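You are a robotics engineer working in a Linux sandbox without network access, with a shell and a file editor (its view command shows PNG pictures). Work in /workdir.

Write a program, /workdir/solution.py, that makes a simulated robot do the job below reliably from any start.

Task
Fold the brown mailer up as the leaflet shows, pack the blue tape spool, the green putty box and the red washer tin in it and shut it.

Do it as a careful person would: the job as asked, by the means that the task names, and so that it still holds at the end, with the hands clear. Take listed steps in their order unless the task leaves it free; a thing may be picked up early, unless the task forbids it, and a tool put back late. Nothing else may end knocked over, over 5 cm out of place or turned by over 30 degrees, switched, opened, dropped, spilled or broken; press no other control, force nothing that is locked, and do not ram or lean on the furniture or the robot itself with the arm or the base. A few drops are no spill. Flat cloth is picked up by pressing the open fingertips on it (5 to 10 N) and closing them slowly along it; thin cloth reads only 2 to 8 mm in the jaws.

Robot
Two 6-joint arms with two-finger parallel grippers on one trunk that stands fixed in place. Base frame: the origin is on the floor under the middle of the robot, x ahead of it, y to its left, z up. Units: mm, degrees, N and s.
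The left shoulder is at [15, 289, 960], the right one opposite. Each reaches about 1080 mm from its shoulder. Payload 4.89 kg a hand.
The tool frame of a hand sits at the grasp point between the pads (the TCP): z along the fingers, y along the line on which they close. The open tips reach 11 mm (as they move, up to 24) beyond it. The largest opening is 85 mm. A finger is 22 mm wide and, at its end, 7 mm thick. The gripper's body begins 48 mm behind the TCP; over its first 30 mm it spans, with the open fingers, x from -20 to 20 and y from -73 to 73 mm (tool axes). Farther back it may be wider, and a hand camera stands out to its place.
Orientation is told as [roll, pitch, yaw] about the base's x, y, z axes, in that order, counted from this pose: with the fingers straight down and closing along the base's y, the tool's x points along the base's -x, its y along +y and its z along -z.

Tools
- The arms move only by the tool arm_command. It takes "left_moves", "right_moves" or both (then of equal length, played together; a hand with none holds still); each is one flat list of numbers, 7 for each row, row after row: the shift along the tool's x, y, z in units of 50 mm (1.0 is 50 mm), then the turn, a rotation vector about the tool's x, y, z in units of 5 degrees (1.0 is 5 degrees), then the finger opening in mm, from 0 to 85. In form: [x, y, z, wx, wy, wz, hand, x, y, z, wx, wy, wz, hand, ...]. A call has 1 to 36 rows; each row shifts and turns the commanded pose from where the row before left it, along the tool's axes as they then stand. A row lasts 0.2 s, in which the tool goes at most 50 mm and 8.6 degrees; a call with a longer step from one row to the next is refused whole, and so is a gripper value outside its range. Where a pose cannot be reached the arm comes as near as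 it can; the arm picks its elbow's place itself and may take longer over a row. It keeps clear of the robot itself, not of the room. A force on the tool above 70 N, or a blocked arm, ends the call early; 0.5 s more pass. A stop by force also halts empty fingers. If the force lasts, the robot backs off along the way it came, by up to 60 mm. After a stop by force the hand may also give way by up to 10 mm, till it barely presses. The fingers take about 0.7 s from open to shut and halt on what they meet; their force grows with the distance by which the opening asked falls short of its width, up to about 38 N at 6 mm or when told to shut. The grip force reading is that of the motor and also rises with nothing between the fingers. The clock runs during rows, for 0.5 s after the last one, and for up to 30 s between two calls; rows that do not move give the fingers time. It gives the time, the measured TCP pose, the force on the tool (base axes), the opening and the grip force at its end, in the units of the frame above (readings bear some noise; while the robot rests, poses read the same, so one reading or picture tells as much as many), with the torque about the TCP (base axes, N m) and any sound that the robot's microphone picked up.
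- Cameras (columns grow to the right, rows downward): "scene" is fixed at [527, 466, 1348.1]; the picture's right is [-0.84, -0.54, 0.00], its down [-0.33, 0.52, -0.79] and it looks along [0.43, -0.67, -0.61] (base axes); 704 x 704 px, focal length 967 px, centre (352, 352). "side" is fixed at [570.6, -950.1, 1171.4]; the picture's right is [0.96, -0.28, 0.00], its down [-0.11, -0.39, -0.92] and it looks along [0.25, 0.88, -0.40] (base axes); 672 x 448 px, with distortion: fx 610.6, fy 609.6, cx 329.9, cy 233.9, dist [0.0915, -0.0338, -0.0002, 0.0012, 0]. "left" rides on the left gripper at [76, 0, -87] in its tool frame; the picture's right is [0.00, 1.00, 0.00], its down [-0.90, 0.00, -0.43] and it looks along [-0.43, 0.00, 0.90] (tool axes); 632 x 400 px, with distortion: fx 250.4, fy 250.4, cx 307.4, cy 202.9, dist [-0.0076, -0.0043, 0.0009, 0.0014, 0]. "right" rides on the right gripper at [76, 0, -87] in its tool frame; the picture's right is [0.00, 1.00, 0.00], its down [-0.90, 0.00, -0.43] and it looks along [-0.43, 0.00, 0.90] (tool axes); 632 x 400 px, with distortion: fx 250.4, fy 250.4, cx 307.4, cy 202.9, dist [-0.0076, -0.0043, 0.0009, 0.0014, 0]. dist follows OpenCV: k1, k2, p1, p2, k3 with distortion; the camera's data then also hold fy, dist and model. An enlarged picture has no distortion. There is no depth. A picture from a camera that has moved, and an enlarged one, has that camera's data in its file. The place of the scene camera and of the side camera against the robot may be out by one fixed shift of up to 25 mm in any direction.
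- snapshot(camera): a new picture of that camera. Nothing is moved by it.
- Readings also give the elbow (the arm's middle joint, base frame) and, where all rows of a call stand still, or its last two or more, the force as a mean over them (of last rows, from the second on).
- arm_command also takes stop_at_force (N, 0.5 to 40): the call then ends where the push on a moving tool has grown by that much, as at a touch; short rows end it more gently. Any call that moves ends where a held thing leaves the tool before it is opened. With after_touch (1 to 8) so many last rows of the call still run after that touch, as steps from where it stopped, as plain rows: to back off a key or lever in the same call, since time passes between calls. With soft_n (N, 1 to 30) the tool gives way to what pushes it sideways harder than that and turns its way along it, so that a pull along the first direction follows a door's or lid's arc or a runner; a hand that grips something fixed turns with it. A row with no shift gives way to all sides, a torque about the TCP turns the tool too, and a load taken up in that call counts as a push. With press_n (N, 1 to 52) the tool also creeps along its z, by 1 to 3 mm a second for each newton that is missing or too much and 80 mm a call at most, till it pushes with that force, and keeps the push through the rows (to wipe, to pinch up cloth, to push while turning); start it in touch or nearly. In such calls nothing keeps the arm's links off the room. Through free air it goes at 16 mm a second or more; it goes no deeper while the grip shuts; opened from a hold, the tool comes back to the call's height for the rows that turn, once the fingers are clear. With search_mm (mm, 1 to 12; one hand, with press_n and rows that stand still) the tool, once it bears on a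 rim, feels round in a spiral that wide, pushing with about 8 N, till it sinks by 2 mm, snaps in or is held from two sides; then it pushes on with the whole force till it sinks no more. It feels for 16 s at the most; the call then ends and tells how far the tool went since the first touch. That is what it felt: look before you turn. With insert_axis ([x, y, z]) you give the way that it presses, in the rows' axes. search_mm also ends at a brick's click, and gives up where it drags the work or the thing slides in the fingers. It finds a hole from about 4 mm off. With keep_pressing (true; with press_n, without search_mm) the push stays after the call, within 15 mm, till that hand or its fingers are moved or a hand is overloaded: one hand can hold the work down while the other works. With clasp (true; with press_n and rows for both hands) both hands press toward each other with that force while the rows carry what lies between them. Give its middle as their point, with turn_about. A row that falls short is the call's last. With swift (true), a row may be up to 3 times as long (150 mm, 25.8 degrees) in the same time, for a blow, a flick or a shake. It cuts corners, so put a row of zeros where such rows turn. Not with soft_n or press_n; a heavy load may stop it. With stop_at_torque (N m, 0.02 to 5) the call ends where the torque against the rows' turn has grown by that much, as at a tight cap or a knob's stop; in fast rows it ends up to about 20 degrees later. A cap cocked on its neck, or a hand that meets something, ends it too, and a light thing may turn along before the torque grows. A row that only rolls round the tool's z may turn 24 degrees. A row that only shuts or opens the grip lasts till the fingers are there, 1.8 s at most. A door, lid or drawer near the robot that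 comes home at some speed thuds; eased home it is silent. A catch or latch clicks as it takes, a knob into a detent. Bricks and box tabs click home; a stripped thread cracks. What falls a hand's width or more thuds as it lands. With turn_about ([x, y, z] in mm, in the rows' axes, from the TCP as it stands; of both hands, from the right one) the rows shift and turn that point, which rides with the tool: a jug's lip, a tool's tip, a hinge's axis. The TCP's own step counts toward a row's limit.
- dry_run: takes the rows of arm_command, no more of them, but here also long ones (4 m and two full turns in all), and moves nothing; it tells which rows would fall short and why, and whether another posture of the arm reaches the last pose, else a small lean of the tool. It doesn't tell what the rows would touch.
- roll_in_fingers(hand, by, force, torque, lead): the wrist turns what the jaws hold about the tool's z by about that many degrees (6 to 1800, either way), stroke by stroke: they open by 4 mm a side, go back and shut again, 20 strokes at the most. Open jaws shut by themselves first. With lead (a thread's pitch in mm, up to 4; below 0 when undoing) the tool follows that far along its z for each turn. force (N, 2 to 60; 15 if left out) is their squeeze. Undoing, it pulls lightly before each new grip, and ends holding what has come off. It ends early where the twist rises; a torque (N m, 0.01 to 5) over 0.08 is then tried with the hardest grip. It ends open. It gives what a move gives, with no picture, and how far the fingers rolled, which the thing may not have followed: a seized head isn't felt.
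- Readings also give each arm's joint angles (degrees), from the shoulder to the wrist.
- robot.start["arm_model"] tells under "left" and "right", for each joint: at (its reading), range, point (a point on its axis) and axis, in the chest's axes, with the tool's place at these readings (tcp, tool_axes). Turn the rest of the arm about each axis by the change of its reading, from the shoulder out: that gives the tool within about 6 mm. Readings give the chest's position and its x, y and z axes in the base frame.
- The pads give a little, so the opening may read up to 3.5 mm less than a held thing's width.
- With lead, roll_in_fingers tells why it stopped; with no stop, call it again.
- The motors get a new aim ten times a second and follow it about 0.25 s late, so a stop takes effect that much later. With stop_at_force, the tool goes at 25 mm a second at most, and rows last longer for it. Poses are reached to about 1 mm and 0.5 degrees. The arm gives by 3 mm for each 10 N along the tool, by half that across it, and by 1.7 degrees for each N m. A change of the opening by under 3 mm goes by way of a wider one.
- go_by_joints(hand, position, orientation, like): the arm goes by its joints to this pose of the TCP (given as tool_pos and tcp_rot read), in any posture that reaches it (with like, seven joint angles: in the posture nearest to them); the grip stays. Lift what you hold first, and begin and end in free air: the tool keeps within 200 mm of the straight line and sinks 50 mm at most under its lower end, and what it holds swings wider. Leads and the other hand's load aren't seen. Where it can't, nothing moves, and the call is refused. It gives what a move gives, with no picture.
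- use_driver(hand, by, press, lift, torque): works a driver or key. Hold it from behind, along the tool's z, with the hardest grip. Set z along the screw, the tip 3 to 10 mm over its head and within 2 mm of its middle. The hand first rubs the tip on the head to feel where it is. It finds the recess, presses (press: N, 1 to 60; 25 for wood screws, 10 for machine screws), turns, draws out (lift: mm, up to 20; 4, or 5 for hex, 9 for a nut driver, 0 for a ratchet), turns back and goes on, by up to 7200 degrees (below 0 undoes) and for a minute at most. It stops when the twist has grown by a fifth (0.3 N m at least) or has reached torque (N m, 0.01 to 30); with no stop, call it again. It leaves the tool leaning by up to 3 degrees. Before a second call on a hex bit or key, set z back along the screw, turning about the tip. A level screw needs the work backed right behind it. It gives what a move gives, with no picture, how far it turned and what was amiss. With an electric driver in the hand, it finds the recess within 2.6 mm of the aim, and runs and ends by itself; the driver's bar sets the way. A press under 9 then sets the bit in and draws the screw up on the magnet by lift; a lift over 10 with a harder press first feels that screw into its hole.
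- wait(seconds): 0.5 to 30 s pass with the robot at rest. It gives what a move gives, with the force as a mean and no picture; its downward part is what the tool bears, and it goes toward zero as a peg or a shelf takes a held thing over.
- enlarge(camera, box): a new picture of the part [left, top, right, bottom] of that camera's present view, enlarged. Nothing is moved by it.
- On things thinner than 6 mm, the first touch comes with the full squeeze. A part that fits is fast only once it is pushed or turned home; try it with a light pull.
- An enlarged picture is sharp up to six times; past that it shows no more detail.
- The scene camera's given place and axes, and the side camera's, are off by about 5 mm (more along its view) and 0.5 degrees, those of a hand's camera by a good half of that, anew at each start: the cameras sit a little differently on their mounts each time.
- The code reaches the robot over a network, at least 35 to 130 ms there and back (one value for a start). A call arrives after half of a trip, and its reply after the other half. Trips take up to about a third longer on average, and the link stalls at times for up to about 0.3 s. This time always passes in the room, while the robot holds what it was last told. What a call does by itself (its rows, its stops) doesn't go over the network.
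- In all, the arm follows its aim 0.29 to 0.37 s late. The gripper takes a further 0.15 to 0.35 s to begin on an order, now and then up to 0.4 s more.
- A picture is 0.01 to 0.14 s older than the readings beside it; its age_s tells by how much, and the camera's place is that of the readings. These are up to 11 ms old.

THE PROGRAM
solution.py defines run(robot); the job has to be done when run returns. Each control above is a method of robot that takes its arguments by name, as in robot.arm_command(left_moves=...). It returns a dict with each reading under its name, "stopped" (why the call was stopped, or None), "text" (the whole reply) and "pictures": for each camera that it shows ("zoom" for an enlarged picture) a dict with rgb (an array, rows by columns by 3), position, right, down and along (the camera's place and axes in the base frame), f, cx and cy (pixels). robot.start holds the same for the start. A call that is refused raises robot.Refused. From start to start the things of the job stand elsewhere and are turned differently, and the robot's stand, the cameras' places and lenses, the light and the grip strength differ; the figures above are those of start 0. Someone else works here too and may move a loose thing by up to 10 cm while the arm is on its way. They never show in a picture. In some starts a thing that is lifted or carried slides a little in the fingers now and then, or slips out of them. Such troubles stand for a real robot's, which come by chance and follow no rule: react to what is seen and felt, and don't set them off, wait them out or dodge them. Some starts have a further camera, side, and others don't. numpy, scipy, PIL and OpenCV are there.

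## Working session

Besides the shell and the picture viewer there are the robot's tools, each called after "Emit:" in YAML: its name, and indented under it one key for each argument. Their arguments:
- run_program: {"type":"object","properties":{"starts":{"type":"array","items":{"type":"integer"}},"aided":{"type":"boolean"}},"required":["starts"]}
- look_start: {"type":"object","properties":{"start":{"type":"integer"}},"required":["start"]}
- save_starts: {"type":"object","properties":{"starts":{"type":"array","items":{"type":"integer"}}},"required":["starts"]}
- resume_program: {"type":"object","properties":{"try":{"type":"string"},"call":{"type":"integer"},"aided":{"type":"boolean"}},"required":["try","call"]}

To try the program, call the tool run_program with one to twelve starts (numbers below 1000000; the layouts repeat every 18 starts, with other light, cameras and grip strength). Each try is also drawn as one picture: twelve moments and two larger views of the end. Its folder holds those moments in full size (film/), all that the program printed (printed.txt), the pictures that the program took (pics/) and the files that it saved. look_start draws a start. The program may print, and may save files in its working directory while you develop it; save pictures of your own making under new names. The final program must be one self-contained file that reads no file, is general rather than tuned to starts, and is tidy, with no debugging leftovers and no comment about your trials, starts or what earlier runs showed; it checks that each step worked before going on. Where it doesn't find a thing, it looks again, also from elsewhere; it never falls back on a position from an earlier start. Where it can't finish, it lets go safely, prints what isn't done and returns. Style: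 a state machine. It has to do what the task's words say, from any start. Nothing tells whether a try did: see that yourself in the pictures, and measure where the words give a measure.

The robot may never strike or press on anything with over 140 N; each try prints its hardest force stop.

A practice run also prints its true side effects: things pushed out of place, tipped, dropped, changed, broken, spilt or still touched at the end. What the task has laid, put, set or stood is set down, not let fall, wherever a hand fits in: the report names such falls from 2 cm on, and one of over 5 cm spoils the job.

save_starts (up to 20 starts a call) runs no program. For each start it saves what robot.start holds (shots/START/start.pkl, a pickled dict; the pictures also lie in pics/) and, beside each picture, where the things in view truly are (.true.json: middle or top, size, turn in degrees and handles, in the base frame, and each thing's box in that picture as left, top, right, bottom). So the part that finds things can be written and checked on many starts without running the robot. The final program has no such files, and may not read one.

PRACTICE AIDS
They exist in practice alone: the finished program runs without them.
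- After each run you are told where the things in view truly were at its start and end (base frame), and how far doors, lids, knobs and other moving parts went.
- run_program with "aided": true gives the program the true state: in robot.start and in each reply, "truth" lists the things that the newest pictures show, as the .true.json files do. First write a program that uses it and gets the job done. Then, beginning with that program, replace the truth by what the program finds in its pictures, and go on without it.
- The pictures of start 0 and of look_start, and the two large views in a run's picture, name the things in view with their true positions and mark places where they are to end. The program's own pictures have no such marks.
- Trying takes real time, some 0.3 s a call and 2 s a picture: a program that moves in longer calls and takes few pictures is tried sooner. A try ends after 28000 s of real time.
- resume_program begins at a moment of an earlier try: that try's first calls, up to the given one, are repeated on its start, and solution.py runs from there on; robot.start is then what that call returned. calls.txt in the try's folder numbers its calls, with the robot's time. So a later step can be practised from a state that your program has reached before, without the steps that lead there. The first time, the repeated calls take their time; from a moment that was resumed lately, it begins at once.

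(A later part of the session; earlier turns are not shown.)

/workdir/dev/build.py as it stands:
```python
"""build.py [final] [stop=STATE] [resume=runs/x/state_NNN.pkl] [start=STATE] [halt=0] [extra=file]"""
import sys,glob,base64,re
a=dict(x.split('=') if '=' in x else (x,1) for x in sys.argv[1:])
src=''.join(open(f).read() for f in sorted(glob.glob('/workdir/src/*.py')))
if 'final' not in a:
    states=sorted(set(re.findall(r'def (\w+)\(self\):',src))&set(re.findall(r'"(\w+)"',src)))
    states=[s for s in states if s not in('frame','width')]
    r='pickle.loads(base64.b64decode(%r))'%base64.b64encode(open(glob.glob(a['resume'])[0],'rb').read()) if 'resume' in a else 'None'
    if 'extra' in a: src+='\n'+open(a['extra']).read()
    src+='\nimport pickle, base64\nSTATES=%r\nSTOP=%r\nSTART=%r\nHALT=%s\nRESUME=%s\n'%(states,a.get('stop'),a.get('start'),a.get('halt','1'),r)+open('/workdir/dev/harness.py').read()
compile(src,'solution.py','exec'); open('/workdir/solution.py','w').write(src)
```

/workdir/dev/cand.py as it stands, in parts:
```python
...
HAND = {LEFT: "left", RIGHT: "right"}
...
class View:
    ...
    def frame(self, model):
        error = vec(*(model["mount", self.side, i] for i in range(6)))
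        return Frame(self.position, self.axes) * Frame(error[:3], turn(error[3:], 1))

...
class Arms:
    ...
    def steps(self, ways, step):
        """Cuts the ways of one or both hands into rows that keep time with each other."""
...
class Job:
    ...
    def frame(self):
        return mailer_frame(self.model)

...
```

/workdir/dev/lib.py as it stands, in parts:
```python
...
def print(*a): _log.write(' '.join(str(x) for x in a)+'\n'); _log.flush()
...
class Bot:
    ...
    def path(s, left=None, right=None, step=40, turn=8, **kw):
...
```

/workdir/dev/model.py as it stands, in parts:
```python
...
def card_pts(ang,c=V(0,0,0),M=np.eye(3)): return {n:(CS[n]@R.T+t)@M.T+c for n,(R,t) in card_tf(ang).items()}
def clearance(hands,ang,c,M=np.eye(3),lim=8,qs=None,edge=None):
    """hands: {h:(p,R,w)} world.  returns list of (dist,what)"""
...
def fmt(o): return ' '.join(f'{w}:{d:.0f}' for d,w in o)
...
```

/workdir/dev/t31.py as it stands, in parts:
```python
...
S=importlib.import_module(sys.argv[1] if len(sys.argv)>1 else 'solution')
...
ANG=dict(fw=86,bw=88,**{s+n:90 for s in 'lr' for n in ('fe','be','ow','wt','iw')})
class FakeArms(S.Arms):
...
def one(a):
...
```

```bash
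cd /workdir; python3 dev/build.py final; grep -E "^==|TROUBLE" runs/068_start8/log.txt | awk '{printf "%s(%s) ", $2,$4}' | cut -c1-1200; echo; awk '/^== wings/{n++} n>=2' runs/068_start8/log.txt | cut -c1-170 | head -40; echo ------; grep -E "^==|TROUBLE" runs/068_start410/log.txt | awk '{printf "%s(%s) ", $2,$4}' | cut -c1-900; echo; grep -n -m3 -E " t[1-9][0-9] " runs/068_start410/log.txt | cut -c1-100
```

```text
survey(0) feel_edge(3) place_blank(7) place_blank(16) place_blank(25) place_blank(34) calibrate(34) take_floor(53) back_wall(58) front_wall(69) slide_back(72) right_ears(73) left_ears(85) left_wall(101) right_wall(127) pack(155) slide_box(161) slide_box(191) pack(201) pick(207) carry(216) put_in(222) pack(229) make_room(235) pack(240) pick(246) draw_near(255) pick(263) carry(272) carry(278) put_in(284) pack(291) make_room(297) pack(302) pick(308) carry(317) put_in(323) pack(330) wings(336) flap(336) pack(349) wings(355) wings(card) recover(361) pack(366) wings(372) wings(card) recover(378) pack(383) end(696.1) 

== wings call 355 t 652.8 T 684,-166,721 y5 t0 bw86 fw84 liw95 lwt84 rwt86 tf52
  . 356 l[656,45,962] F[0,0,-1] w85.0 r[691,-382,958] F[0,1,0] w85.2 T 684,-166,721 y5 t0 bw86 fw84 liw95 lwt84 rwt86 tf52
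 fit 358 lr q0.76 x=683.4 y=-166.7 yaw=4.8 front=85.5 back=86.9 lid=0.8 err [-0.6 -0.7 -0.2]
  . 359 r[743,-225,1022] F[0,0,0] w39.4 T 684,-166,721 y5 t0 bw86 fw84 liw95 lwt84 rwt86 tf52
  . 360 r[744,-208,986] F[2,1,0] w39.4 T 684,-166,721 y5 t0 bw86 fw84 liw95 lwt84 rwt86 tf52
  . 361 r[740,-176,920] F[0,1,2] w0.1 g30 T 684,-166,721 y5 t0 bw86 fw84 liw95 lwt84 rwt86 tf62
TROUBLE wings the card is not between the fingers
== recover call 361 t 660.9 T 684,-166,721 y5 t0 bw86 fw84 liw95 lwt84 rwt86 tf62
  . 362 r[742,-214,1001] F[0,1,0] w23.8 T 684,-166,721 y5 t0 bw86 fw84 liw95 lwt84 rwt86 tf52
  . 363 r[741,-216,1061] F[0,-1,-1] w23.8 T 684,-166,721 y5 t0 bw86 fw83 liw95 lwt84 rwt86 tf52
  . 364 l[655,47,960] F[0,0,0] w85.1 r[691,-381,957] F[0,1,0] w85.3 T 684,-166,721 y5 t0 bw86 fw83 liw95 lwt84 rwt86 tf52
 fit 366 lr q0.85 x=683.1 y=-166.9 yaw=4.7 front=85.5 back=86.8 lid=-0.9 flap=43.1 err [-0.9 -0.9 -0.3]
== pack call 366 t 667.6 T 684,-166,721 y5 t0 bw86 fw83 liw95 lwt84 rwt86 tf52
 items ('blue', [27, 45, 11], 0) ('green', [5, -57, 12], 0) ('red', [-20, 1, 11], 0)
  . 367 l[655,47,960] F[0,0,1] w84.7 r[691,-382,962] F[0,0,1] w85.3 T 684,-166,721 y5 t0 bw86 fw83 liw95 lwt84 rwt86 tf52
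 fit 369 lr q0.86 x=683.0 y=-166.8 yaw=4.8 front=85.7 back=87.0 lid=-1.5 lw=-5.4 rw=-4.1 err [-1.  -0.8 -0.2]
  . 370 r[709,-164,961] F[0,1,1] w85.3 T 684,-166,721 y5 t0 bw86 fw83 liw95 lwt84 rwt86 tf52
  . 372 r[693,-381,962] F[-1,-1,0] w85.3 T 684,-166,721 y5 t0 bw86 fw83 liw95 lwt84 rwt86 tf52
 see 372 r blue 0.13 [ 706.4 -120.6] 46 0.22 [ 707.1 -119.9] -14 true [706.0, -120.0, 731.0] 80.0 0
 see 372 r green 0.25 [ 694.  -223.6] 9 0.94 [ 692.8 -222.3] 189 ODD true [693.0, -223.0, 732.0] -172.0 0
 see 372 r red 0.41 [ 663.9 -169.6] 126 true [663.0, -168.0, 731.0] -174.0 0
== wings call 372 t 674.3 T 684,-166,721 y5 t0 bw86 fw83 liw95 lwt84 rwt86 tf52
  . 373 l[655,47,960] F[1,0,0] w84.9 r[693,-381,962] F[-1,0,0] w85.3 T 684,-166,721 y5 t0 bw86 fw83 liw95 lwt84 rwt86 tf52
 fit 375 lr q0.87 x=682.9 y=-166.9 yaw=4.7 front=85.6 back=87.0 lid=-1.3 err [-1.1 -0.9 -0.3]
  . 376 r[741,-225,1021] F[0,0,0] w40.0 T 684,-166,721 y5 t0 bw86 fw83 liw95 lwt84 rwt86 tf52
  . 377 r[740,-208,985] F[-1,-1,0] w40.0 T 684,-166,721 y5 t0 bw86 fw83 liw95 lwt84 rwt86 tf52
  . 378 r[740,-175,921] F[-1,1,1] w0.0 g29 T 684,-166,721 y5 t0 bw86 fw83 liw95 lwt84 rwt86 tf56
TROUBLE wings the card is not between the fingers
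== recover call 378 t 683.4 T 684,-166,721 y5 t0 bw86 fw83 liw95 lwt84 rwt86 tf56
  . 379 r[740,-214,1000] F[-1,1,0] w24.3 T 683,-166,721 y4 t0 bw86 fw83 liw95 lwt84 rwt86 tf52
  . 380 r[742,-214,1063] F[0,0,-1] w24.3 T 683,-166,721 y4 t0 bw86 fw83 liw95 lwt84 rwt86 tf52
  . 381 l[655,48,961] F[-1,0,0] w84.9 r[690,-384,956] F[1,0,0] w85.2 T 683,-166,721 y4 t0 bw86 fw83 liw95 lwt84 rwt86 tf52
 fit 383 lr q0.86 x=682.3 y=-167.0 yaw=4.4 front=85.6 back=86.9 lid=-1.1 flap=43.2 err [-0.7 -1.   0.4]
== pack call 383 t 690.2 T 683,-166,721 y4 t0 bw86 fw83 liw95 lwt84 rwt86 tf52
 items ('blue', [26, 45, 11], 0) ('green', [5, -57, 12], 0) ('red', [-19, 0, 11], 0)
  . 384 l[655,48,961] F[0,0,1] w84.9 r[688,-382,962] F[1,-1,0] w85.2 T 683,-166,721 y4 t0 bw86 fw83 liw95 lwt84 rwt86 tf52
 fit 386 lr q0.87 x=682.1 y=-167.1 yaw=4.5 front=85.8 back=87.0 lid=-1.4 lw=-5.4 rw=-4.6 err [-0.9 -1.1  0.5]
  . 387 r[707,-165,962] F[0,-1,-1] w85.2 T 683,-166,721 y4 t0 bw86 fw83 liw95 lwt84 rwt86 tf52
  . 389 r[690,-382,956] F[0,0,1] w85.2 T 683,-166,721 y4 t0 bw86 fw83 liw95 lwt84 rwt86 tf52
 see 389 r blue 0.16 [ 706.2 -121. ] 27 0.26 [ 707.  -120.3] 27 true [705.0, -120.0, 731.0] 80.0 0
------
survey(0) feel_edge(3) place_blank(7) place_blank(16) place_blank(25) place_blank(34) place_blank(43) place_blank(52) place_blank(61) place_blank(70) place_blank(79) calibrate(79) take_floor(98) back_wall(103) front_wall(114) slide_back(117) right_ears(118) left_ears(130) left_wall(146) right_wall(172) pack(202) slide_box(208) slide_box(238) pack(248) pick(254) carry(263) put_in(269) pack(273) make_room(279) pack(284) pick(290) draw_near(299) pick(303) pick(green) recover(327) pack(327) pack(mailer) recover(333) pack(333) pack(mailer) recover(339) pack(339) pack(mailer) recover(345) pack(345) pack(mailer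) recover(351) pack(351) pack(mailer) recover(357) pack(357) pack(mailer) recover(363) pack(363) pack(mailer) recover(369) pack(369) pack(mailer) recover(375) pack(375) pack(mailer) recover(381) pack(381) pack(mailer) end(636.8) 

125:  . 104 l[541,-138,754] F[0,0,-1] w2.8 g37 T 605,-170,770 y1 t14 
126:  . 105 r[799,-269,782] F[0,-1,0] w0.0 g34 T 605,-170,770 y1 t14 
127:  . 106 l[540,-137,755] F[-2,0,0] w3.1 g37 r[773,-252,865] F[2,0,-2] w0.0 g32 T 603,-171,773 y0 
```

```bash
cd /workdir; awk '/^== pick call 290/{n=1} /^  . 309/{n=0} n' runs/068_start410/log.txt | cut -c1-190; echo; awk '/^== slide_box call 191/{n=1} /^== pack call 201/{n=0} n' runs/068_start8/log.txt | cut -c1-130;  for s in 15 4; do grep -E "^==|TROUBLE" runs/068_start$s/log.txt | awk '{printf "%s(%s) ", $2,$4}' | cut -c200-900; echo; done; R=runs/068_start410; ls $R/pics/*.png | sed -n 58,72p | xargs -n1 basename | tr '\n' ' '; ls $R/film
```

```text
== pick call 290 t 553.8 T 691,-167,721 y0 t0 bw86 fw86 liw94 lwt86
  . 291 l[680,129,961] F[0,0,0] w85.0 r[796,-175,978] F[-1,0,0] w84.9 T 691,-167,721 y0 t0 bw86 fw86 liw94 lwt86
 see 293 r blue 0.21 [ 705.7 -122.4] 119 0.33 [ 705.4 -121.3] -11 true [706.0, -123.0, 731.0] 177.0 0
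 see 293 l red 0.24 [927.9  39.1] 46 0.77 [913.2  43.5] 66 ODD true [927.0, 39.0, 728.0] -141.0 0
  . 294 l[812,134,980] F[0,-1,0] w85.0 r[679,-460,963] F[0,0,0] w84.9 T 691,-167,721 y0 t0 bw86 fw86 liw94 lwt86
 see 296 r blue 0.16 [ 706.  -120.1] 0 true [706.0, -123.0, 731.0] 177.0 0
 see 296 l red 0.22 [927.5  39.1] 126 0.76 [918.6  44.9] 60 ODD true [927.0, 39.0, 728.0] -141.0 0
  . 297 l[681,128,959] F[0,-1,0] w85.0 r[865,-383,980] F[0,-1,0] w84.9 T 691,-167,721 y0 t0 bw86 fw86 liw94 lwt86
 see 299 r green 0.48 [ 812.3 -171.4] 0 0.75 [ 811.9 -176. ] -1 ODD true [812.0, -172.0, 729.0] 179.0 0
 see 299 r red 0.25 [926.8  40.6] 10 true [927.0, 39.0, 728.0] -141.0 0
 see 299 l red 0.25 [927.7  39. ] 1 0.75 [913.   43.5] 66 ODD true [927.0, 39.0, 728.0] -141.0 0
== draw_near call 299 t 563.1 T 691,-167,721 y0 t0 bw86 fw86 liw94 lwt86
  . 301 l[829,-124,792] F[0,0,1] w85.0 T 637,-242,774 y-3 t76 bw86 fw86 liw94 lwt86
 see 302 l green 0.51 [ 741.9 -745.1] 90 true [812.0, -172.0, 729.0] 179.0 0
  . 303 l[872,6,906] F[-1,0,0] w85.0 T 637,-242,774 y-3 t77 bw86 fw86 liw94 lwt86
== pick call 303 t 570.9 T 637,-242,774 y-3 t77 bw86 fw86 liw94 lwt86
  . 304 l[678,126,961] F[0,0,0] w85.0 r[800,-175,979] F[0,0,0] w84.9 T 637,-242,774 y-3 t77 bw86 fw86 liw94 lwt86
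 see 306 l red 0.24 [928.4  39.3] 1 0.77 [913.5  43.4] 79 ODD true [927.0, 39.0, 728.0] -141.0 0
  . 307 l[815,133,978] F[1,0,0] w85.0 r[683,-463,959] F[1,0,1] w84.9 T 637,-242,774 y-3 t77 bw86 fw86 liw94 lwt86
 see 309 l red 0.21 [927.8  39.1] 129 0.79 [918.9  45. ] 60 ODD true [927.0, 39.0, 728.0] -141.0 0
 see 309 r red 0.31 [927.2  41.8] 21 true [927.0, 39.0, 728.0] -141.0 0
  . 310 l[682,129,962] F[1,-1,0] w85.0 r[864,-380,980] F[0,0,0] w84.9 T 637,-242,774 y-3 t77 bw86 fw86 liw94 lwt86
 see 312 r red 0.27 [927.  41.] 4 true [927.0, 39.0, 728.0] -141.0 0
 see 312 l red 0.25 [928.   38.8] 1 0.79 [913.4  43.1] 77 ODD true [927.0, 39.0, 728.0] -141.0 0
  . 313 l[708,129,978] F[1,0,0] w85.0 r[686,-462,962] F[0,0,0] w84.9 T 637,-242,774 y-3 t77 bw86 fw86 liw94 lwt86
 see 315 l red 0.19 [927.8  38.9] 64 0.64 [914.1  44.6] 66 ODD true [927.0, 39.0, 728.0] -141.0 0
 see 315 r red 0.33 [928.1  41.5] 132 true [927.0, 39.0, 728.0] -141.0 0
  . 316 l[680,128,961] F[-1,0,0] w85.0 r[705,-403,979] F[0,0,0] w84.9 T 637,-242,774 y-3 t77 bw86 fw86 liw94 lwt86
 see 318 r red 0.24 [927.5  41.1] 8 true [927.0, 39.0, 728.0] -141.0 0
 see 318 l red 0.24 [927.6  39.1] -14 0.75 [912.9  43.4] 68 ODD true [927.0, 39.0, 728.0] -141.0 0
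  . 319 l[775,45,980] F[1,0,0] w85.0 r[677,-462,959] F[0,-1,0] w84.9 T 637,-242,774 y-3 t77 bw86 fw86 liw94 lwt86
 see 321 l red 0.20 [927.6  39.3] 63 0.80 [917.2  41.2] 78 ODD true [927.0, 39.0, 728.0] -141.0 0
 see 321 r red 0.29 [927.4  41.4] 72 true [927.0, 39.0, 728.0] -141.0 0
  . 322 l[679,127,958] F[0,0,0] w85.0 r[852,-281,976] F[1,0,1] w84.9 T 637,-242,774 y-3 t77 bw86 fw86 liw94 lwt86
 see 324 r red 0.22 [927.1  40.6] 66 0.99 [920.1  24.8] -8 ODD true [927.0, 39.0, 728.0] -141.0 0
 see 324 l red 0.23 [927.7  39. ] -1 0.78 [912.7  43.3] 77 ODD true [927.0, 39.0, 728.0] -141.0 0
  . 325 l[856,289,981] F[-1,0,0] w85.0 r[681,-459,964] F[1,-1,0] w84.9 T 637,-242,774 y-3 t77 bw86 fw86 liw94 lwt86
 see 327 l red 0.22 [926.9  38.4] 0 0.66 [920.1  50.6] 22 ODD true [927.0, 39.0, 728.0] -141.0 0
 see 327 r red 0.26 [927.5  41.7] 117 true [927.0, 39.0, 728.0] -141.0 0
TROUBLE pick the green putty box is not to be seen
== recover call 327 t 593.8 T 637,-242,774 y-3 t77 bw86 fw86 liw94 lwt86
== pack call 327 t 593.8 T 637,-242,774 y-3 t77 bw86 fw86 liw94 lwt86
 items ('blue', [-33, -37, 30], 81) ('green', [122, -6, 9], 0) ('red', [237, 205, 8], 0)
  . 328 l[680,45,958] F[-1,0,0] w85.0 r[678,-382,960] F[0,0,0] w84.9 T 637,-242,774 y-3 t77 bw86 fw86 liw94 lwt86
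 fit 330 lr q0.08 x=687.6 y=-166.6 yaw=-0.9 front=85.9 back=87.0 lid=-0.4 lw=-3.1 rw=-2.5 err [50.6 75.4  2.1]
 fit 330 lr q0.16 x=688.5 y=-239.2 yaw=-12.0 front=86.0 back=87.2 lid=0.4 lw=-2.7 rw=1.0 err [51.5  2.8 -9. ]
  . 331 l[629,100,989] F[0,0,0] w85.0 r[629,-431,989] F[0,0,0] w84.9 T 637,-242,774 y-3 t77 bw86 fw86 liw94 lwt86
 fit 333 lrlr q0.04 x=686.7 y=-166.5 yaw=-1.6 front=85.8 back=87.0 lid=-0.2 lw=-3.1 rw=-2.5 err [49.7 75.5  1.4]
 fit 333 lrlr q0.14 x=687.4 y=-246.7 yaw=-10.9 front=86.0 back=87.1 lid=0.2 lw=-2.9 rw=-1.8 err [50.4 -4.7 -7.9]
TROUBLE pack the mailer is not seen where it should be
== recover call 333 t 599.6 T 637,-242,774 y-3 t77 bw86 fw86 liw94 lwt86
== pack call 333 t 599.6 T 637,-242,774 y-3 t77 bw86 fw86 liw94 lwt86
 items ('blue', [-33, -37, 30], 81) ('green', [122, -6, 9], 0) ('red', [237, 205, 8], 0)
  . 334 l[680,52,964] F[0,0,0] w85.0 r[679,-382,958] F[0,0,0] w84.9 T 637,-242,774 y-3 t77 bw86 fw86 liw94 lwt86
 fit 336 lr q0.07 x=687.5 y=-166.3 yaw=-0.9 front=85.9 back=87.0 lid=-0.5 lw=-3.1 rw=-2.5 err [50.5 75.7  2.1]
 fit 336 lr q0.18 x=686.5 y=-246.0 yaw=-12.8 front=86.0 back=87.2 lid=0.5 lw=-4.0 rw=-0.4 err [49.5 -4.  -9.8]
  . 337 l[630,98,994] F[0,0,0] w85.0 r[630,-434,994] F[0,0,0] w84.9 T 637,-242,774 y-3 t77 bw86 fw86 liw94 lwt86
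 fit 339 lrlr q0.04 x=687.3 y=-165.8 yaw=-1.0 front=85.9 back=87.0 lid=-0.5 lw=-3.1 rw=-2.5 err [50.3 76.2  2. ]
 fit 339 lrlr q0.16 x=688.1 y=-245.8 yaw=-6.4 front=85.9 back=87.0 lid=-0.5 lw=-3.1 rw=-2.5 err [51.1 -3.8 -3.4]
TROUBLE pack the mailer is not seen where it should be
== recover call 339 t 603.6 T 637,-242,774 y-3 t77 bw86 fw86 liw94 lwt86
== pack call 339 t 603.6 T 637,-242,774 y-3 t77 bw86 fw86 liw94 lwt86
 items ('blue', [-33, -37, 30], 81) ('green', [122, -6, 9], 0) ('red', [237, 205, 8], 0)
  . 340 l[683,49,958] F[0,0,0] w85.0 r[678,-379,959] F[1,1,0] w84.9 T 637,-242,774 y-3 t77 bw86 fw86 liw94 lwt86
 fit 342 lr q0.08 x=687.3 y=-166.4 yaw=-1.0 front=85.9 back=87.0 lid=-0.5 lw=-3.1 rw=-2.5 err [50.3 75.6  2. ]
 fit 342 lr q0.18 x=685.6 y=-246.3 yaw=-13.1 front=86.0 back=87.1 lid=0.1 lw=-2.5 rw=-0.5 err [ 48.6  -4.3 -10.1]
  . 343 l[626,98,987] F[-1,0,0] w85.0 r[632,-431,993] F[0,0,0] w84.9 T 637,-242,774 y-3 t77 bw86 fw86 liw94 lwt86
 fit 345 lrlr q0.05 x=687.0 y=-165.8 yaw=-1.1 front=86.0 back=87.1 lid=-0.0 lw=-3.1 rw=-2.5 err [50.  76.2  1.9]
 fit 345 lrlr q0.14 x=689.1 y=-246.9 yaw=-8.5 front=85.9 back=87.0 lid=-0.7 lw=-3.9 rw=-2.1 err [52.1 -4.9 -5.5]
TROUBLE pack the mailer is not seen where it should be
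== recover call 345 t 607.7 T 637,-242,774 y-3 t77 bw86 fw86 liw94 lwt86
== pack call 345 t 607.7 T 637,-242,774 y-3 t77 bw86 fw86 liw94 lwt86
 items ('blue', [-33, -37, 30], 81) ('green', [122, -6, 9], 0) ('red', [237, 205, 8], 0)
  . 346 l[678,46,960] F[0,0,0] w85.0 r[682,-382,959] F[-1,-1,0] w84.9 T 637,-242,774 y-3 t77 bw86 fw86 liw94 lwt86
 fit 348 lr q0.08 x=687.3 y=-167.0 yaw=-0.5 front=85.9 back=87.1 lid=0.0 lw=-3.1 rw=-2.5 err [50.3 75.   2.5]
 fit 348 lr q0.17 x=687.0 y=-246.5 yaw=-12.3 front=86.0 back=87.2 lid=0.5 lw=-2.3 rw=-0.4 err [50.  -4.5 -9.3]
  . 349 l[631,97,993] F[-1,-1,0] w85.0 r[629,-432,991] F[0,0,0] w84.9 T 637,-242,774 y-3 t77 bw86 fw86 liw94 lwt86
 fit 351 lrlr q0.04 x=686.6 y=-165.5 yaw=-0.8 front=85.8 back=87.0 lid=-0.4 lw=-3.1 rw=-2.5 err [49.6 76.5  2.2]
 fit 351 lrlr q0.15 x=687.4 y=-246.4 yaw=-11.7 front=86.0 back=87.2 lid=0.8 lw=-3.3 rw=0.8 err [50.4 -4.4 -8.7]
TROUBLE pack the mailer is not seen where it should be
== recover call 351 t 611.9 T 637,-242,774 y-3 t77 bw86 fw86 liw94 lwt86
== pack call 351 t 611.9 T 637,-242,774 y-3 t77 bw86 fw86 liw94 lwt86
 items ('blue', [-33, -37, 30], 81) ('green', [122, -6, 9], 0) ('red', [237, 205, 8], 0)
  . 352 l[679,51,960] F[1,0,1] w85.0 r[681,-382,962] F[-1,0,0] w84.9 T 637,-242,774 y-3 t77 bw86 fw86 liw94 lwt86
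 fit 354 lr q0.08 x=687.5 y=-166.4 yaw=-0.7 front=85.9 back=87.0 lid=-0.5 lw=-3.1 rw=-2.5 err [50.5 75.6  2.3]
 fit 354 lr q0.20 x=686.8 y=-246.9 yaw=-12.2 front=86.0 back=87.2 lid=0.7 lw=-2.7 rw=-0.3 err [49.8 -4.9 -9.2]
  . 355 l[629,98,992] F[-1,1,0] w85.0 r[630,-433,991] F[1,0,0] w84.9 T 637,-242,774 y-3 t77 bw86 fw86 liw94 lwt86
 fit 357 lrlr q0.05 x=687.3 y=-165.5 yaw=-0.6 front=85.9 back=87.0 lid=-0.5 lw=-3.1 rw=-2.5 err [50.3 76.5  2.4]
 fit 357 lrlr q0.15 x=687.1 y=-246.9 yaw=-12.0 front=86.0 back=87.3 lid=0.9 lw=-3.1 rw=0.8 err [50.1 -4.9 -9. ]
TROUBLE pack the mailer is not seen where it should be
== recover call 357 t 616.1 T 637,-242,774 y-3 t77 bw86 fw86 liw94 lwt86
== pack call 357 t 616.1 T 637,-242,774 y-3 t77 bw86 fw86 liw94 lwt86
 items ('blue', [-33, -37, 30], 81) ('green', [122, -6, 9], 0) ('red', [237, 205, 8], 0)
  . 358 l[680,48,960] F[0,-1,-1] w85.0 r[681,-380,962] F[-1,1,-1] w84.9 T 637,-242,774 y-3 t77 bw86 fw86 liw94 lwt86
 fit 360 lr q0.07 x=687.2 y=-166.2 yaw=-0.9 front=85.9 back=87.0 lid=-0.6 lw=-3.0 rw=-2.5 err [50.2 75.8  2.1]
 fit 360 lr q0.20 x=686.7 y=-246.6 yaw=-12.3 front=86.0 back=87.2 lid=0.5 lw=-3.0 rw=-0.8 err [49.7 -4.6 -9.3]
  . 361 l[628,96,992] F[-1,0,1] w85.0 r[628,-432,991] F[0,0,0] w84.9 T 637,-242,774 y-3 t77 bw86 fw86 liw94 lwt86
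 fit 363 lrlr q0.04 x=686.2 y=-165.1 yaw=-1.6 front=85.8 back=87.0 lid=-0.4 lw=-3.1 rw=-2.5 err [49.2 76.9  1.4]
 fit 363 lrlr q0.14 x=689.2 y=-246.6 yaw=-9.3 front=86.0 back=87.0 lid=-0.3 lw=-3.4 rw=-2.3 err [52.2 -4.6 -6.3]
TROUBLE pack the mailer is not seen where it should be
== recover call 363 t 620.2 T 637,-242,774 y-3 t77 bw86 fw86 liw94 lwt86
== pack call 363 t 620.2 T 637,-242,774 y-3 t77 bw86 fw86 liw94 lwt86
 items ('blue', [-33, -37, 30], 81) ('green', [122, -6, 9], 0) ('red', [237, 205, 8], 0)
  . 364 l[682,53,959] F[1,1,0] w85.0 r[681,-383,963] F[0,-1,1] w84.9 T 637,-242,774 y-3 t77 bw86 fw86 liw94 lwt86
 fit 366 lr q0.07 x=687.0 y=-166.6 yaw=-0.9 front=85.9 back=87.0 lid=-0.3 lw=-3.1 rw=-2.5 err [50.  75.4  2.1]
 fit 366 lr q0.17 x=690.3 y=-240.7 yaw=-9.2 front=86.0 back=87.0 lid=-0.2 lw=-3.0 rw=-2.6 err [53.3  1.3 -6.2]
  . 367 l[630,96,990] F[0,0,0] w85.0 r[629,-431,990] F[-1,0,0] w84.9 T 637,-242,774 y-3 t77 bw86 fw86 liw94 lwt86
 fit 369 lrlr q0.04 x=686.7 y=-166.3 yaw=-0.9 front=85.9 back=87.0 lid=-0.2 lw=-3.1 rw=-2.5 err [49.7 75.7  2.1]
 fit 369 lrlr q0.14 x=688.6 y=-247.0 yaw=-9.6 front=86.0 back=87.0 lid=-0.4 lw=-3.7 rw=-2.0 err [51.6 -5.  -6.6]
TROUBLE pack the mailer is not seen where it should be
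== recover call 369 t 624.3 T 637,-242,774 y-3 t77 bw86 fw86 liw94 lwt86
== pack call 369 t 624.3 T 637,-242,774 y-3 t77 bw86 fw86 liw94 lwt86
 items ('blue', [-33, -37, 30], 81) ('green', [122, -6, 9], 0) ('red', [237, 205, 8], 0)
  . 370 l[680,49,962] F[0,0,1] w85.0 r[679,-380,958] F[1,0,0] w84.9 T 637,-242,774 y-3 t77 bw86 fw86 liw94 lwt86
 fit 372 lr q0.08 x=687.6 y=-166.8 yaw=-1.1 front=85.9 back=87.0 lid=-0.5 lw=-3.1 rw=-2.5 err [50.6 75.2  1.9]
 fit 372 lr q0.19 x=686.4 y=-245.9 yaw=-12.5 front=86.0 back=87.2 lid=0.6 lw=-3.7 rw=0.1 err [49.4 -3.9 -9.5]
  . 373 l[631,99,993] F[-1,-1,0] w85.0 r[631,-434,994] F[0,0,0] w84.9 T 637,-242,774 y-3 t77 bw86 fw86 liw94 lwt86
 fit 375 lrlr q0.05 x=687.6 y=-165.7 yaw=-1.1 front=85.9 back=87.0 lid=-0.6 lw=-3.1 rw=-2.5 err [50.6 76.3  1.9]
 fit 375 lrlr q0.15 x=688.7 y=-246.2 yaw=-7.9 front=86.0 back=87.0 lid=-0.7 lw=-3.6 rw=-1.6 err [51.7 -4.2 -4.9]
TROUBLE pack the mailer is not seen where it should be
== recover call 375 t 628.6 T 637,-242,774 y-3 t77 bw86 fw86 liw94 lwt86
== pack call 375 t 628.6 T 637,-242,774 y-3 t77 bw86 fw86 liw94 lwt86
 items ('blue', [-33, -37, 30], 81) ('green', [122, -6, 9], 0) ('red', [237, 205, 8], 0)
  . 376 l[681,48,961] F[-1,0,0] w85.0 r[678,-379,959] F[0,1,1] w84.9 T 637,-242,774 y-3 t77 bw86 fw86 liw94 lwt86
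 fit 378 lr q0.07 x=687.7 y=-166.4 yaw=-1.2 front=85.9 back=87.0 lid=-0.5 lw=-3.1 rw=-2.5 err [50.7 75.6  1.8]
 fit 378 lr q0.18 x=686.5 y=-245.0 yaw=-12.8 front=86.0 back=87.2 lid=0.6 lw=-3.6 rw=-0.3 err [49.5 -3.  -9.8]
  . 379 l[629,98,990] F[0,0,0] w85.0 r[629,-430,989] F[0,0,0] w84.9 T 637,-242,774 y-3 t77 bw86 fw86 liw94 lwt86
 fit 381 lrlr q0.04 x=687.6 y=-165.9 yaw=-1.2 front=85.9 back=87.0 lid=-0.7 lw=-3.0 rw=-2.5 err [50.6 76.1  1.8]
 fit 381 lrlr q0.15 x=688.7 y=-246.8 yaw=-9.2 front=86.0 back=87.0 lid=-0.6 lw=-3.9 rw=-2.3 err [51.7 -4.8 -6.2]
TROUBLE pack the mailer is not seen where it should be
== recover call 381 t 632.7 T 637,-242,774 y-3 t77 bw86 fw86 liw94 lwt86
== pack call 381 t 632.7 T 637,-242,774 y-3 t77 bw86 fw86 liw94 lwt86
 items ('blue', [-33, -37, 30], 81) ('green', [122, -6, 9], 0) ('red', [237, 205, 8], 0)
  . 382 l[680,48,961] F[0,0,0] w85.0 r[681,-383,960] F[-1,-1,0] w84.9 T 637,-242,774 y-3 t77 bw86 fw86 liw94 lwt86
 fit 384 lr q0.08 x=687.4 y=-166.1 yaw=-0.9 front=85.9 back=87.0 lid=-0.6 lw=-3.1 rw=-2.5 err [50.4 75.9  2.1]
 fit 384 lr q0.20 x=686.7 y=-246.4 yaw=-12.3 front=86.0 back=87.2 lid=0.4 lw=-3.5 rw=-0.3 err [49.7 -4.4 -9.3]
  . 385 l[630,100,990] F[-1,-1,1] w85.0 r[633,-433,991] F[0,0,0] w84.9 T 637,-242,774 y-3 t77 bw86 fw86 liw94 lwt86
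 fit 387 lrlr q0.05 x=687.7 y=-166.5 yaw=-0.8 front=85.8 back=86.9 lid=-1.0 lw=-3.0 rw=-2.5 err [50.7 75.5  2.2]
 fit 387 lrlr q0.15 x=687.4 y=-246.9 yaw=-12.2 front=86.0 back=87.2 lid=0.6 lw=-3.6 rw=0.8 err [50.4 -4.9 -9.2]
TROUBLE pack the mailer is not seen where it should be
== end 387 636.8 T 637,-242,774 y-3 t77 bw86 fw86 liw94 lwt86 edge 570.0 table 719.808696284493 mounts [  0.2   1.  -10.   -0.1  -0.2   0.1  -0.2   1.6  -3.3  -0.2   0.   -0.1]

== slide_box call 191 t 390.1 T 691,59,721 y0 t0 bw87 fw84 rwt86
  . 192 l[682,271,961] F[-1,0,-1] w85.2 r[677,-155,956] F[-1,0,1] w85.2 T 691,59,721 y0 t0 bw87 fw84 rwt86
 fit 194 lr q0.79 x=690.7 y=57.9 yaw=-0.2 front=85.5 back=86.9 lid=0.4 err [-0.3 -1.1 -0.2]
  . 195 r[533,-365,989] F[0,0,-1] w85.2 T 691,59,721 y0 t0 bw87 fw84 rwt86
  . 196 l[623,146,872] F[0,0,0] w30.0 T 691,59,721 y0 t0 bw87 fw84 rwt86
  . 197 l[627,148,820] F[0,0,0] w30.0 T 691,59,721 y0 t0 bw87 fw84 rwt86
  . 198 l[659,148,783] F[0,0,0] w9.6 g36 T 691,58,722 y0 t0 bw87 fw84 liw94 rwt86
  . 199 l[658,-76,782] F[0,0,1] w9.6 g37 T 690,-166,722 y0 t0 bw87 fw84 liw94 lwt86 rwt86
  . 200 l[613,-76,837] F[-1,0,0] w24.3 T 691,-166,721 y0 t0 bw87 fw84 liw94 lwt86 rwt86
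  . 201 l[574,-76,1036] F[0,0,0] w24.3 T 691,-166,721 y0 t0 bw87 fw84 liw94 lwt86 rwt86
8) pack(148) slide_box(154) slide_box(184) pack(194) pick(200) carry(209) put_in(215) pack(219) pick(225) carry(237) put_in(243) pack(250) make_room(256) pack(261) pick(267) carry(279) put_in(285) pack(292) make_room(298) pack(303) pick(309) draw_near(319) pick(332) carry(341) put_in(347) pack(354) wings(360) flap(360) pack(373) wings(379) wings(card) recover(385) pack(390) wings(396) wings(card) recover(402) pack(407) end(701.9) 

8) pack(146) slide_box(152) slide_box(182) pack(192) pick(198) carry(207) put_in(213) pack(220) make_room(226) pack(231) pick(237) draw_near(243) pick(251) carry(260) carry(266) put_in(272) pack(279) make_room(285) pack(290) pick(296) carry(305) put_in(311) pack(318) wings(324) flap(324) pack(337) wings(343) wings(card) recover(349) pack(354) wings(360) wings(card) recover(366) pack(371) end(683.9) 

291_right.png 293_right.png 296_left.png 297_right.png 300_left.png 309_right.png 316_left.png 317_right.png 319_right.png 328_left.png 329_right.png 331_right.png 334_right.png 335_left.png 337_left.png 00_0s.png
01_27s.png
02_56s.png
03_91s.png
04_123s.png
05_158s.png
06_204s.png
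07_265s.png
08_333s.png
09_436s.png
10_541s.png
11_637s.png
```

```bash
cd /workdir; export OMP_NUM_THREADS=1 OPENBLAS_NUM_THREADS=1; cat > /tmp/t.py <<'E'
import sys; sys.argv=['x','cand']; sys.path.insert(0,'/workdir/dev')
from t31 import *
old=FakeArms.move
def mv(s,ways,**k):
    C=M.card_pts(ANG,s.job.frame.p,s.job.frame.R)
    if s.job.state=='draw_near':
      for poses in s.steps(ways,30):
        for side,p in poses.items():
            o=M.clearance({S.HAND[side]:tuple(p)},ANG,s.job.frame.p,lim=10)
            print(side,p.p,p.R[:,2]*10,int(p.w),M.fmt(o))
    return old(s,ways,**k)
FakeArms.move=mv
print(one(((812.3,-171.4),1,0,689)))
E
python3 /tmp/t.py | head -30; grep " fit 28" runs/068_start410/log.txt | tail -1; cat runs/068_start410/pics/319_right.json | cut -c1-100; ls runs/068_start410/pics/3[3-9]*.png | xargs -n1 basename | head -14 | tr '\n' ' '
```

```text
1 [689.6 116.  952.3] [-1.3 -0.5 -9.9] 85 
1 [700.5 102.  943.5] [-0.9 -1.  -9.9] 85 
1 [711.4  87.9 934.7] [-0.6 -1.6 -9.9] 85 
1 [722.3  73.9 925.9] [-0.3 -2.2 -9.7] 85 
1 [733.2  59.9 917.1] [-0.1 -2.9 -9.6] 85 
1 [744.1  45.9 908.3] [-0.  -3.5 -9.4] 85 
1 [755.   31.8 899.5] [ 0.  -4.1 -9.1] 85 
1 [765.9  17.8 890.7] [-0.  -4.7 -8.8] 85 
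1 [776.8   3.8 881.9] [-0.2 -5.3 -8.5] 85 
1 [787.7 -10.2 873.1] [-0.4 -5.8 -8.1] 85 
1 [798.6 -24.3 864.4] [-0.7 -6.3 -7.7] 85 l.pad-/llw:0
1 [809.5 -38.3 855.6] [-1.  -6.7 -7.3] 85 l.fol-/llw:5
1 [820.4 -52.3 846.8] [-1.5 -7.  -6.9] 85 
1 [831.3 -66.3 838. ] [-1.9 -7.3 -6.5] 85 
1 [842.2 -80.4 829.2] [-2.5 -7.5 -6.2] 85 
1 [837.3 -95.3 816.8] [-2.5 -7.5 -6.2] 85 
1 [ 832.4 -110.3  804.5] [-2.5 -7.5 -6.2] 85 
1 [ 827.4 -125.3  792.2] [-2.5 -7.5 -6.2] 85 
1 [ 821.3 -144.   789.3] [-2.5 -7.5 -6.2] 42 
1 [ 815.1 -162.7  786.4] [-2.5 -7.5 -6.2] 0 
1 [ 815.1 -162.7  761.4] [-2.5 -7.5 -6.2] 0 
1 [ 805.6 -135.   761.4] [-2.5 -7.5 -6.2] 0 l.cpl-/llw:10 l.cpl-/l:10
1 [ 796.1 -107.4  761.4] [-2.5 -7.5 -6.2] 0 l.cpl-/llw:2
1 [786.6 -79.7 761.4] [-2.5 -7.5 -6.2] 0 l.cpl-/llw:6
1 [777.  -52.  761.4] [-2.5 -7.5 -6.2] 0 
1 [767.5 -24.3 761.4] [-2.5 -7.5 -6.2] 0 
1 [758.    3.3 761.4] [-2.5 -7.5 -6.2] 0 
1 [748.5  31.  761.4] [-2.5 -7.5 -6.2] 0 
1 [738.9  58.7 761.4] [-2.5 -7.5 -6.2] 0 
1 [738.9  58.7 781.4] [-2.5 -7.5 -6.2] 0 
 fit 287 lr q0.81 x=690.1 y=-166.5 yaw=0.0 front=86.6 back=86.9 lid=-0.5 lw=-3.1 rw=-2.5 err [-0.9  0.5  0. ]
{"position": [657.4, -165.6, 1058.2], "right": [-0.0007, 1.0, 0.0], "down": [0.9716, 0.0007, 0.2367]
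331_right.png 334_right.png 335_left.png 337_left.png 338_right.png 340_right.png 341_left.png 344_left.png 348_right.png 349_left.png 351_left.png 352_right.png 354_right.png 355_left.png xargs: basename: terminated by signal 13
```

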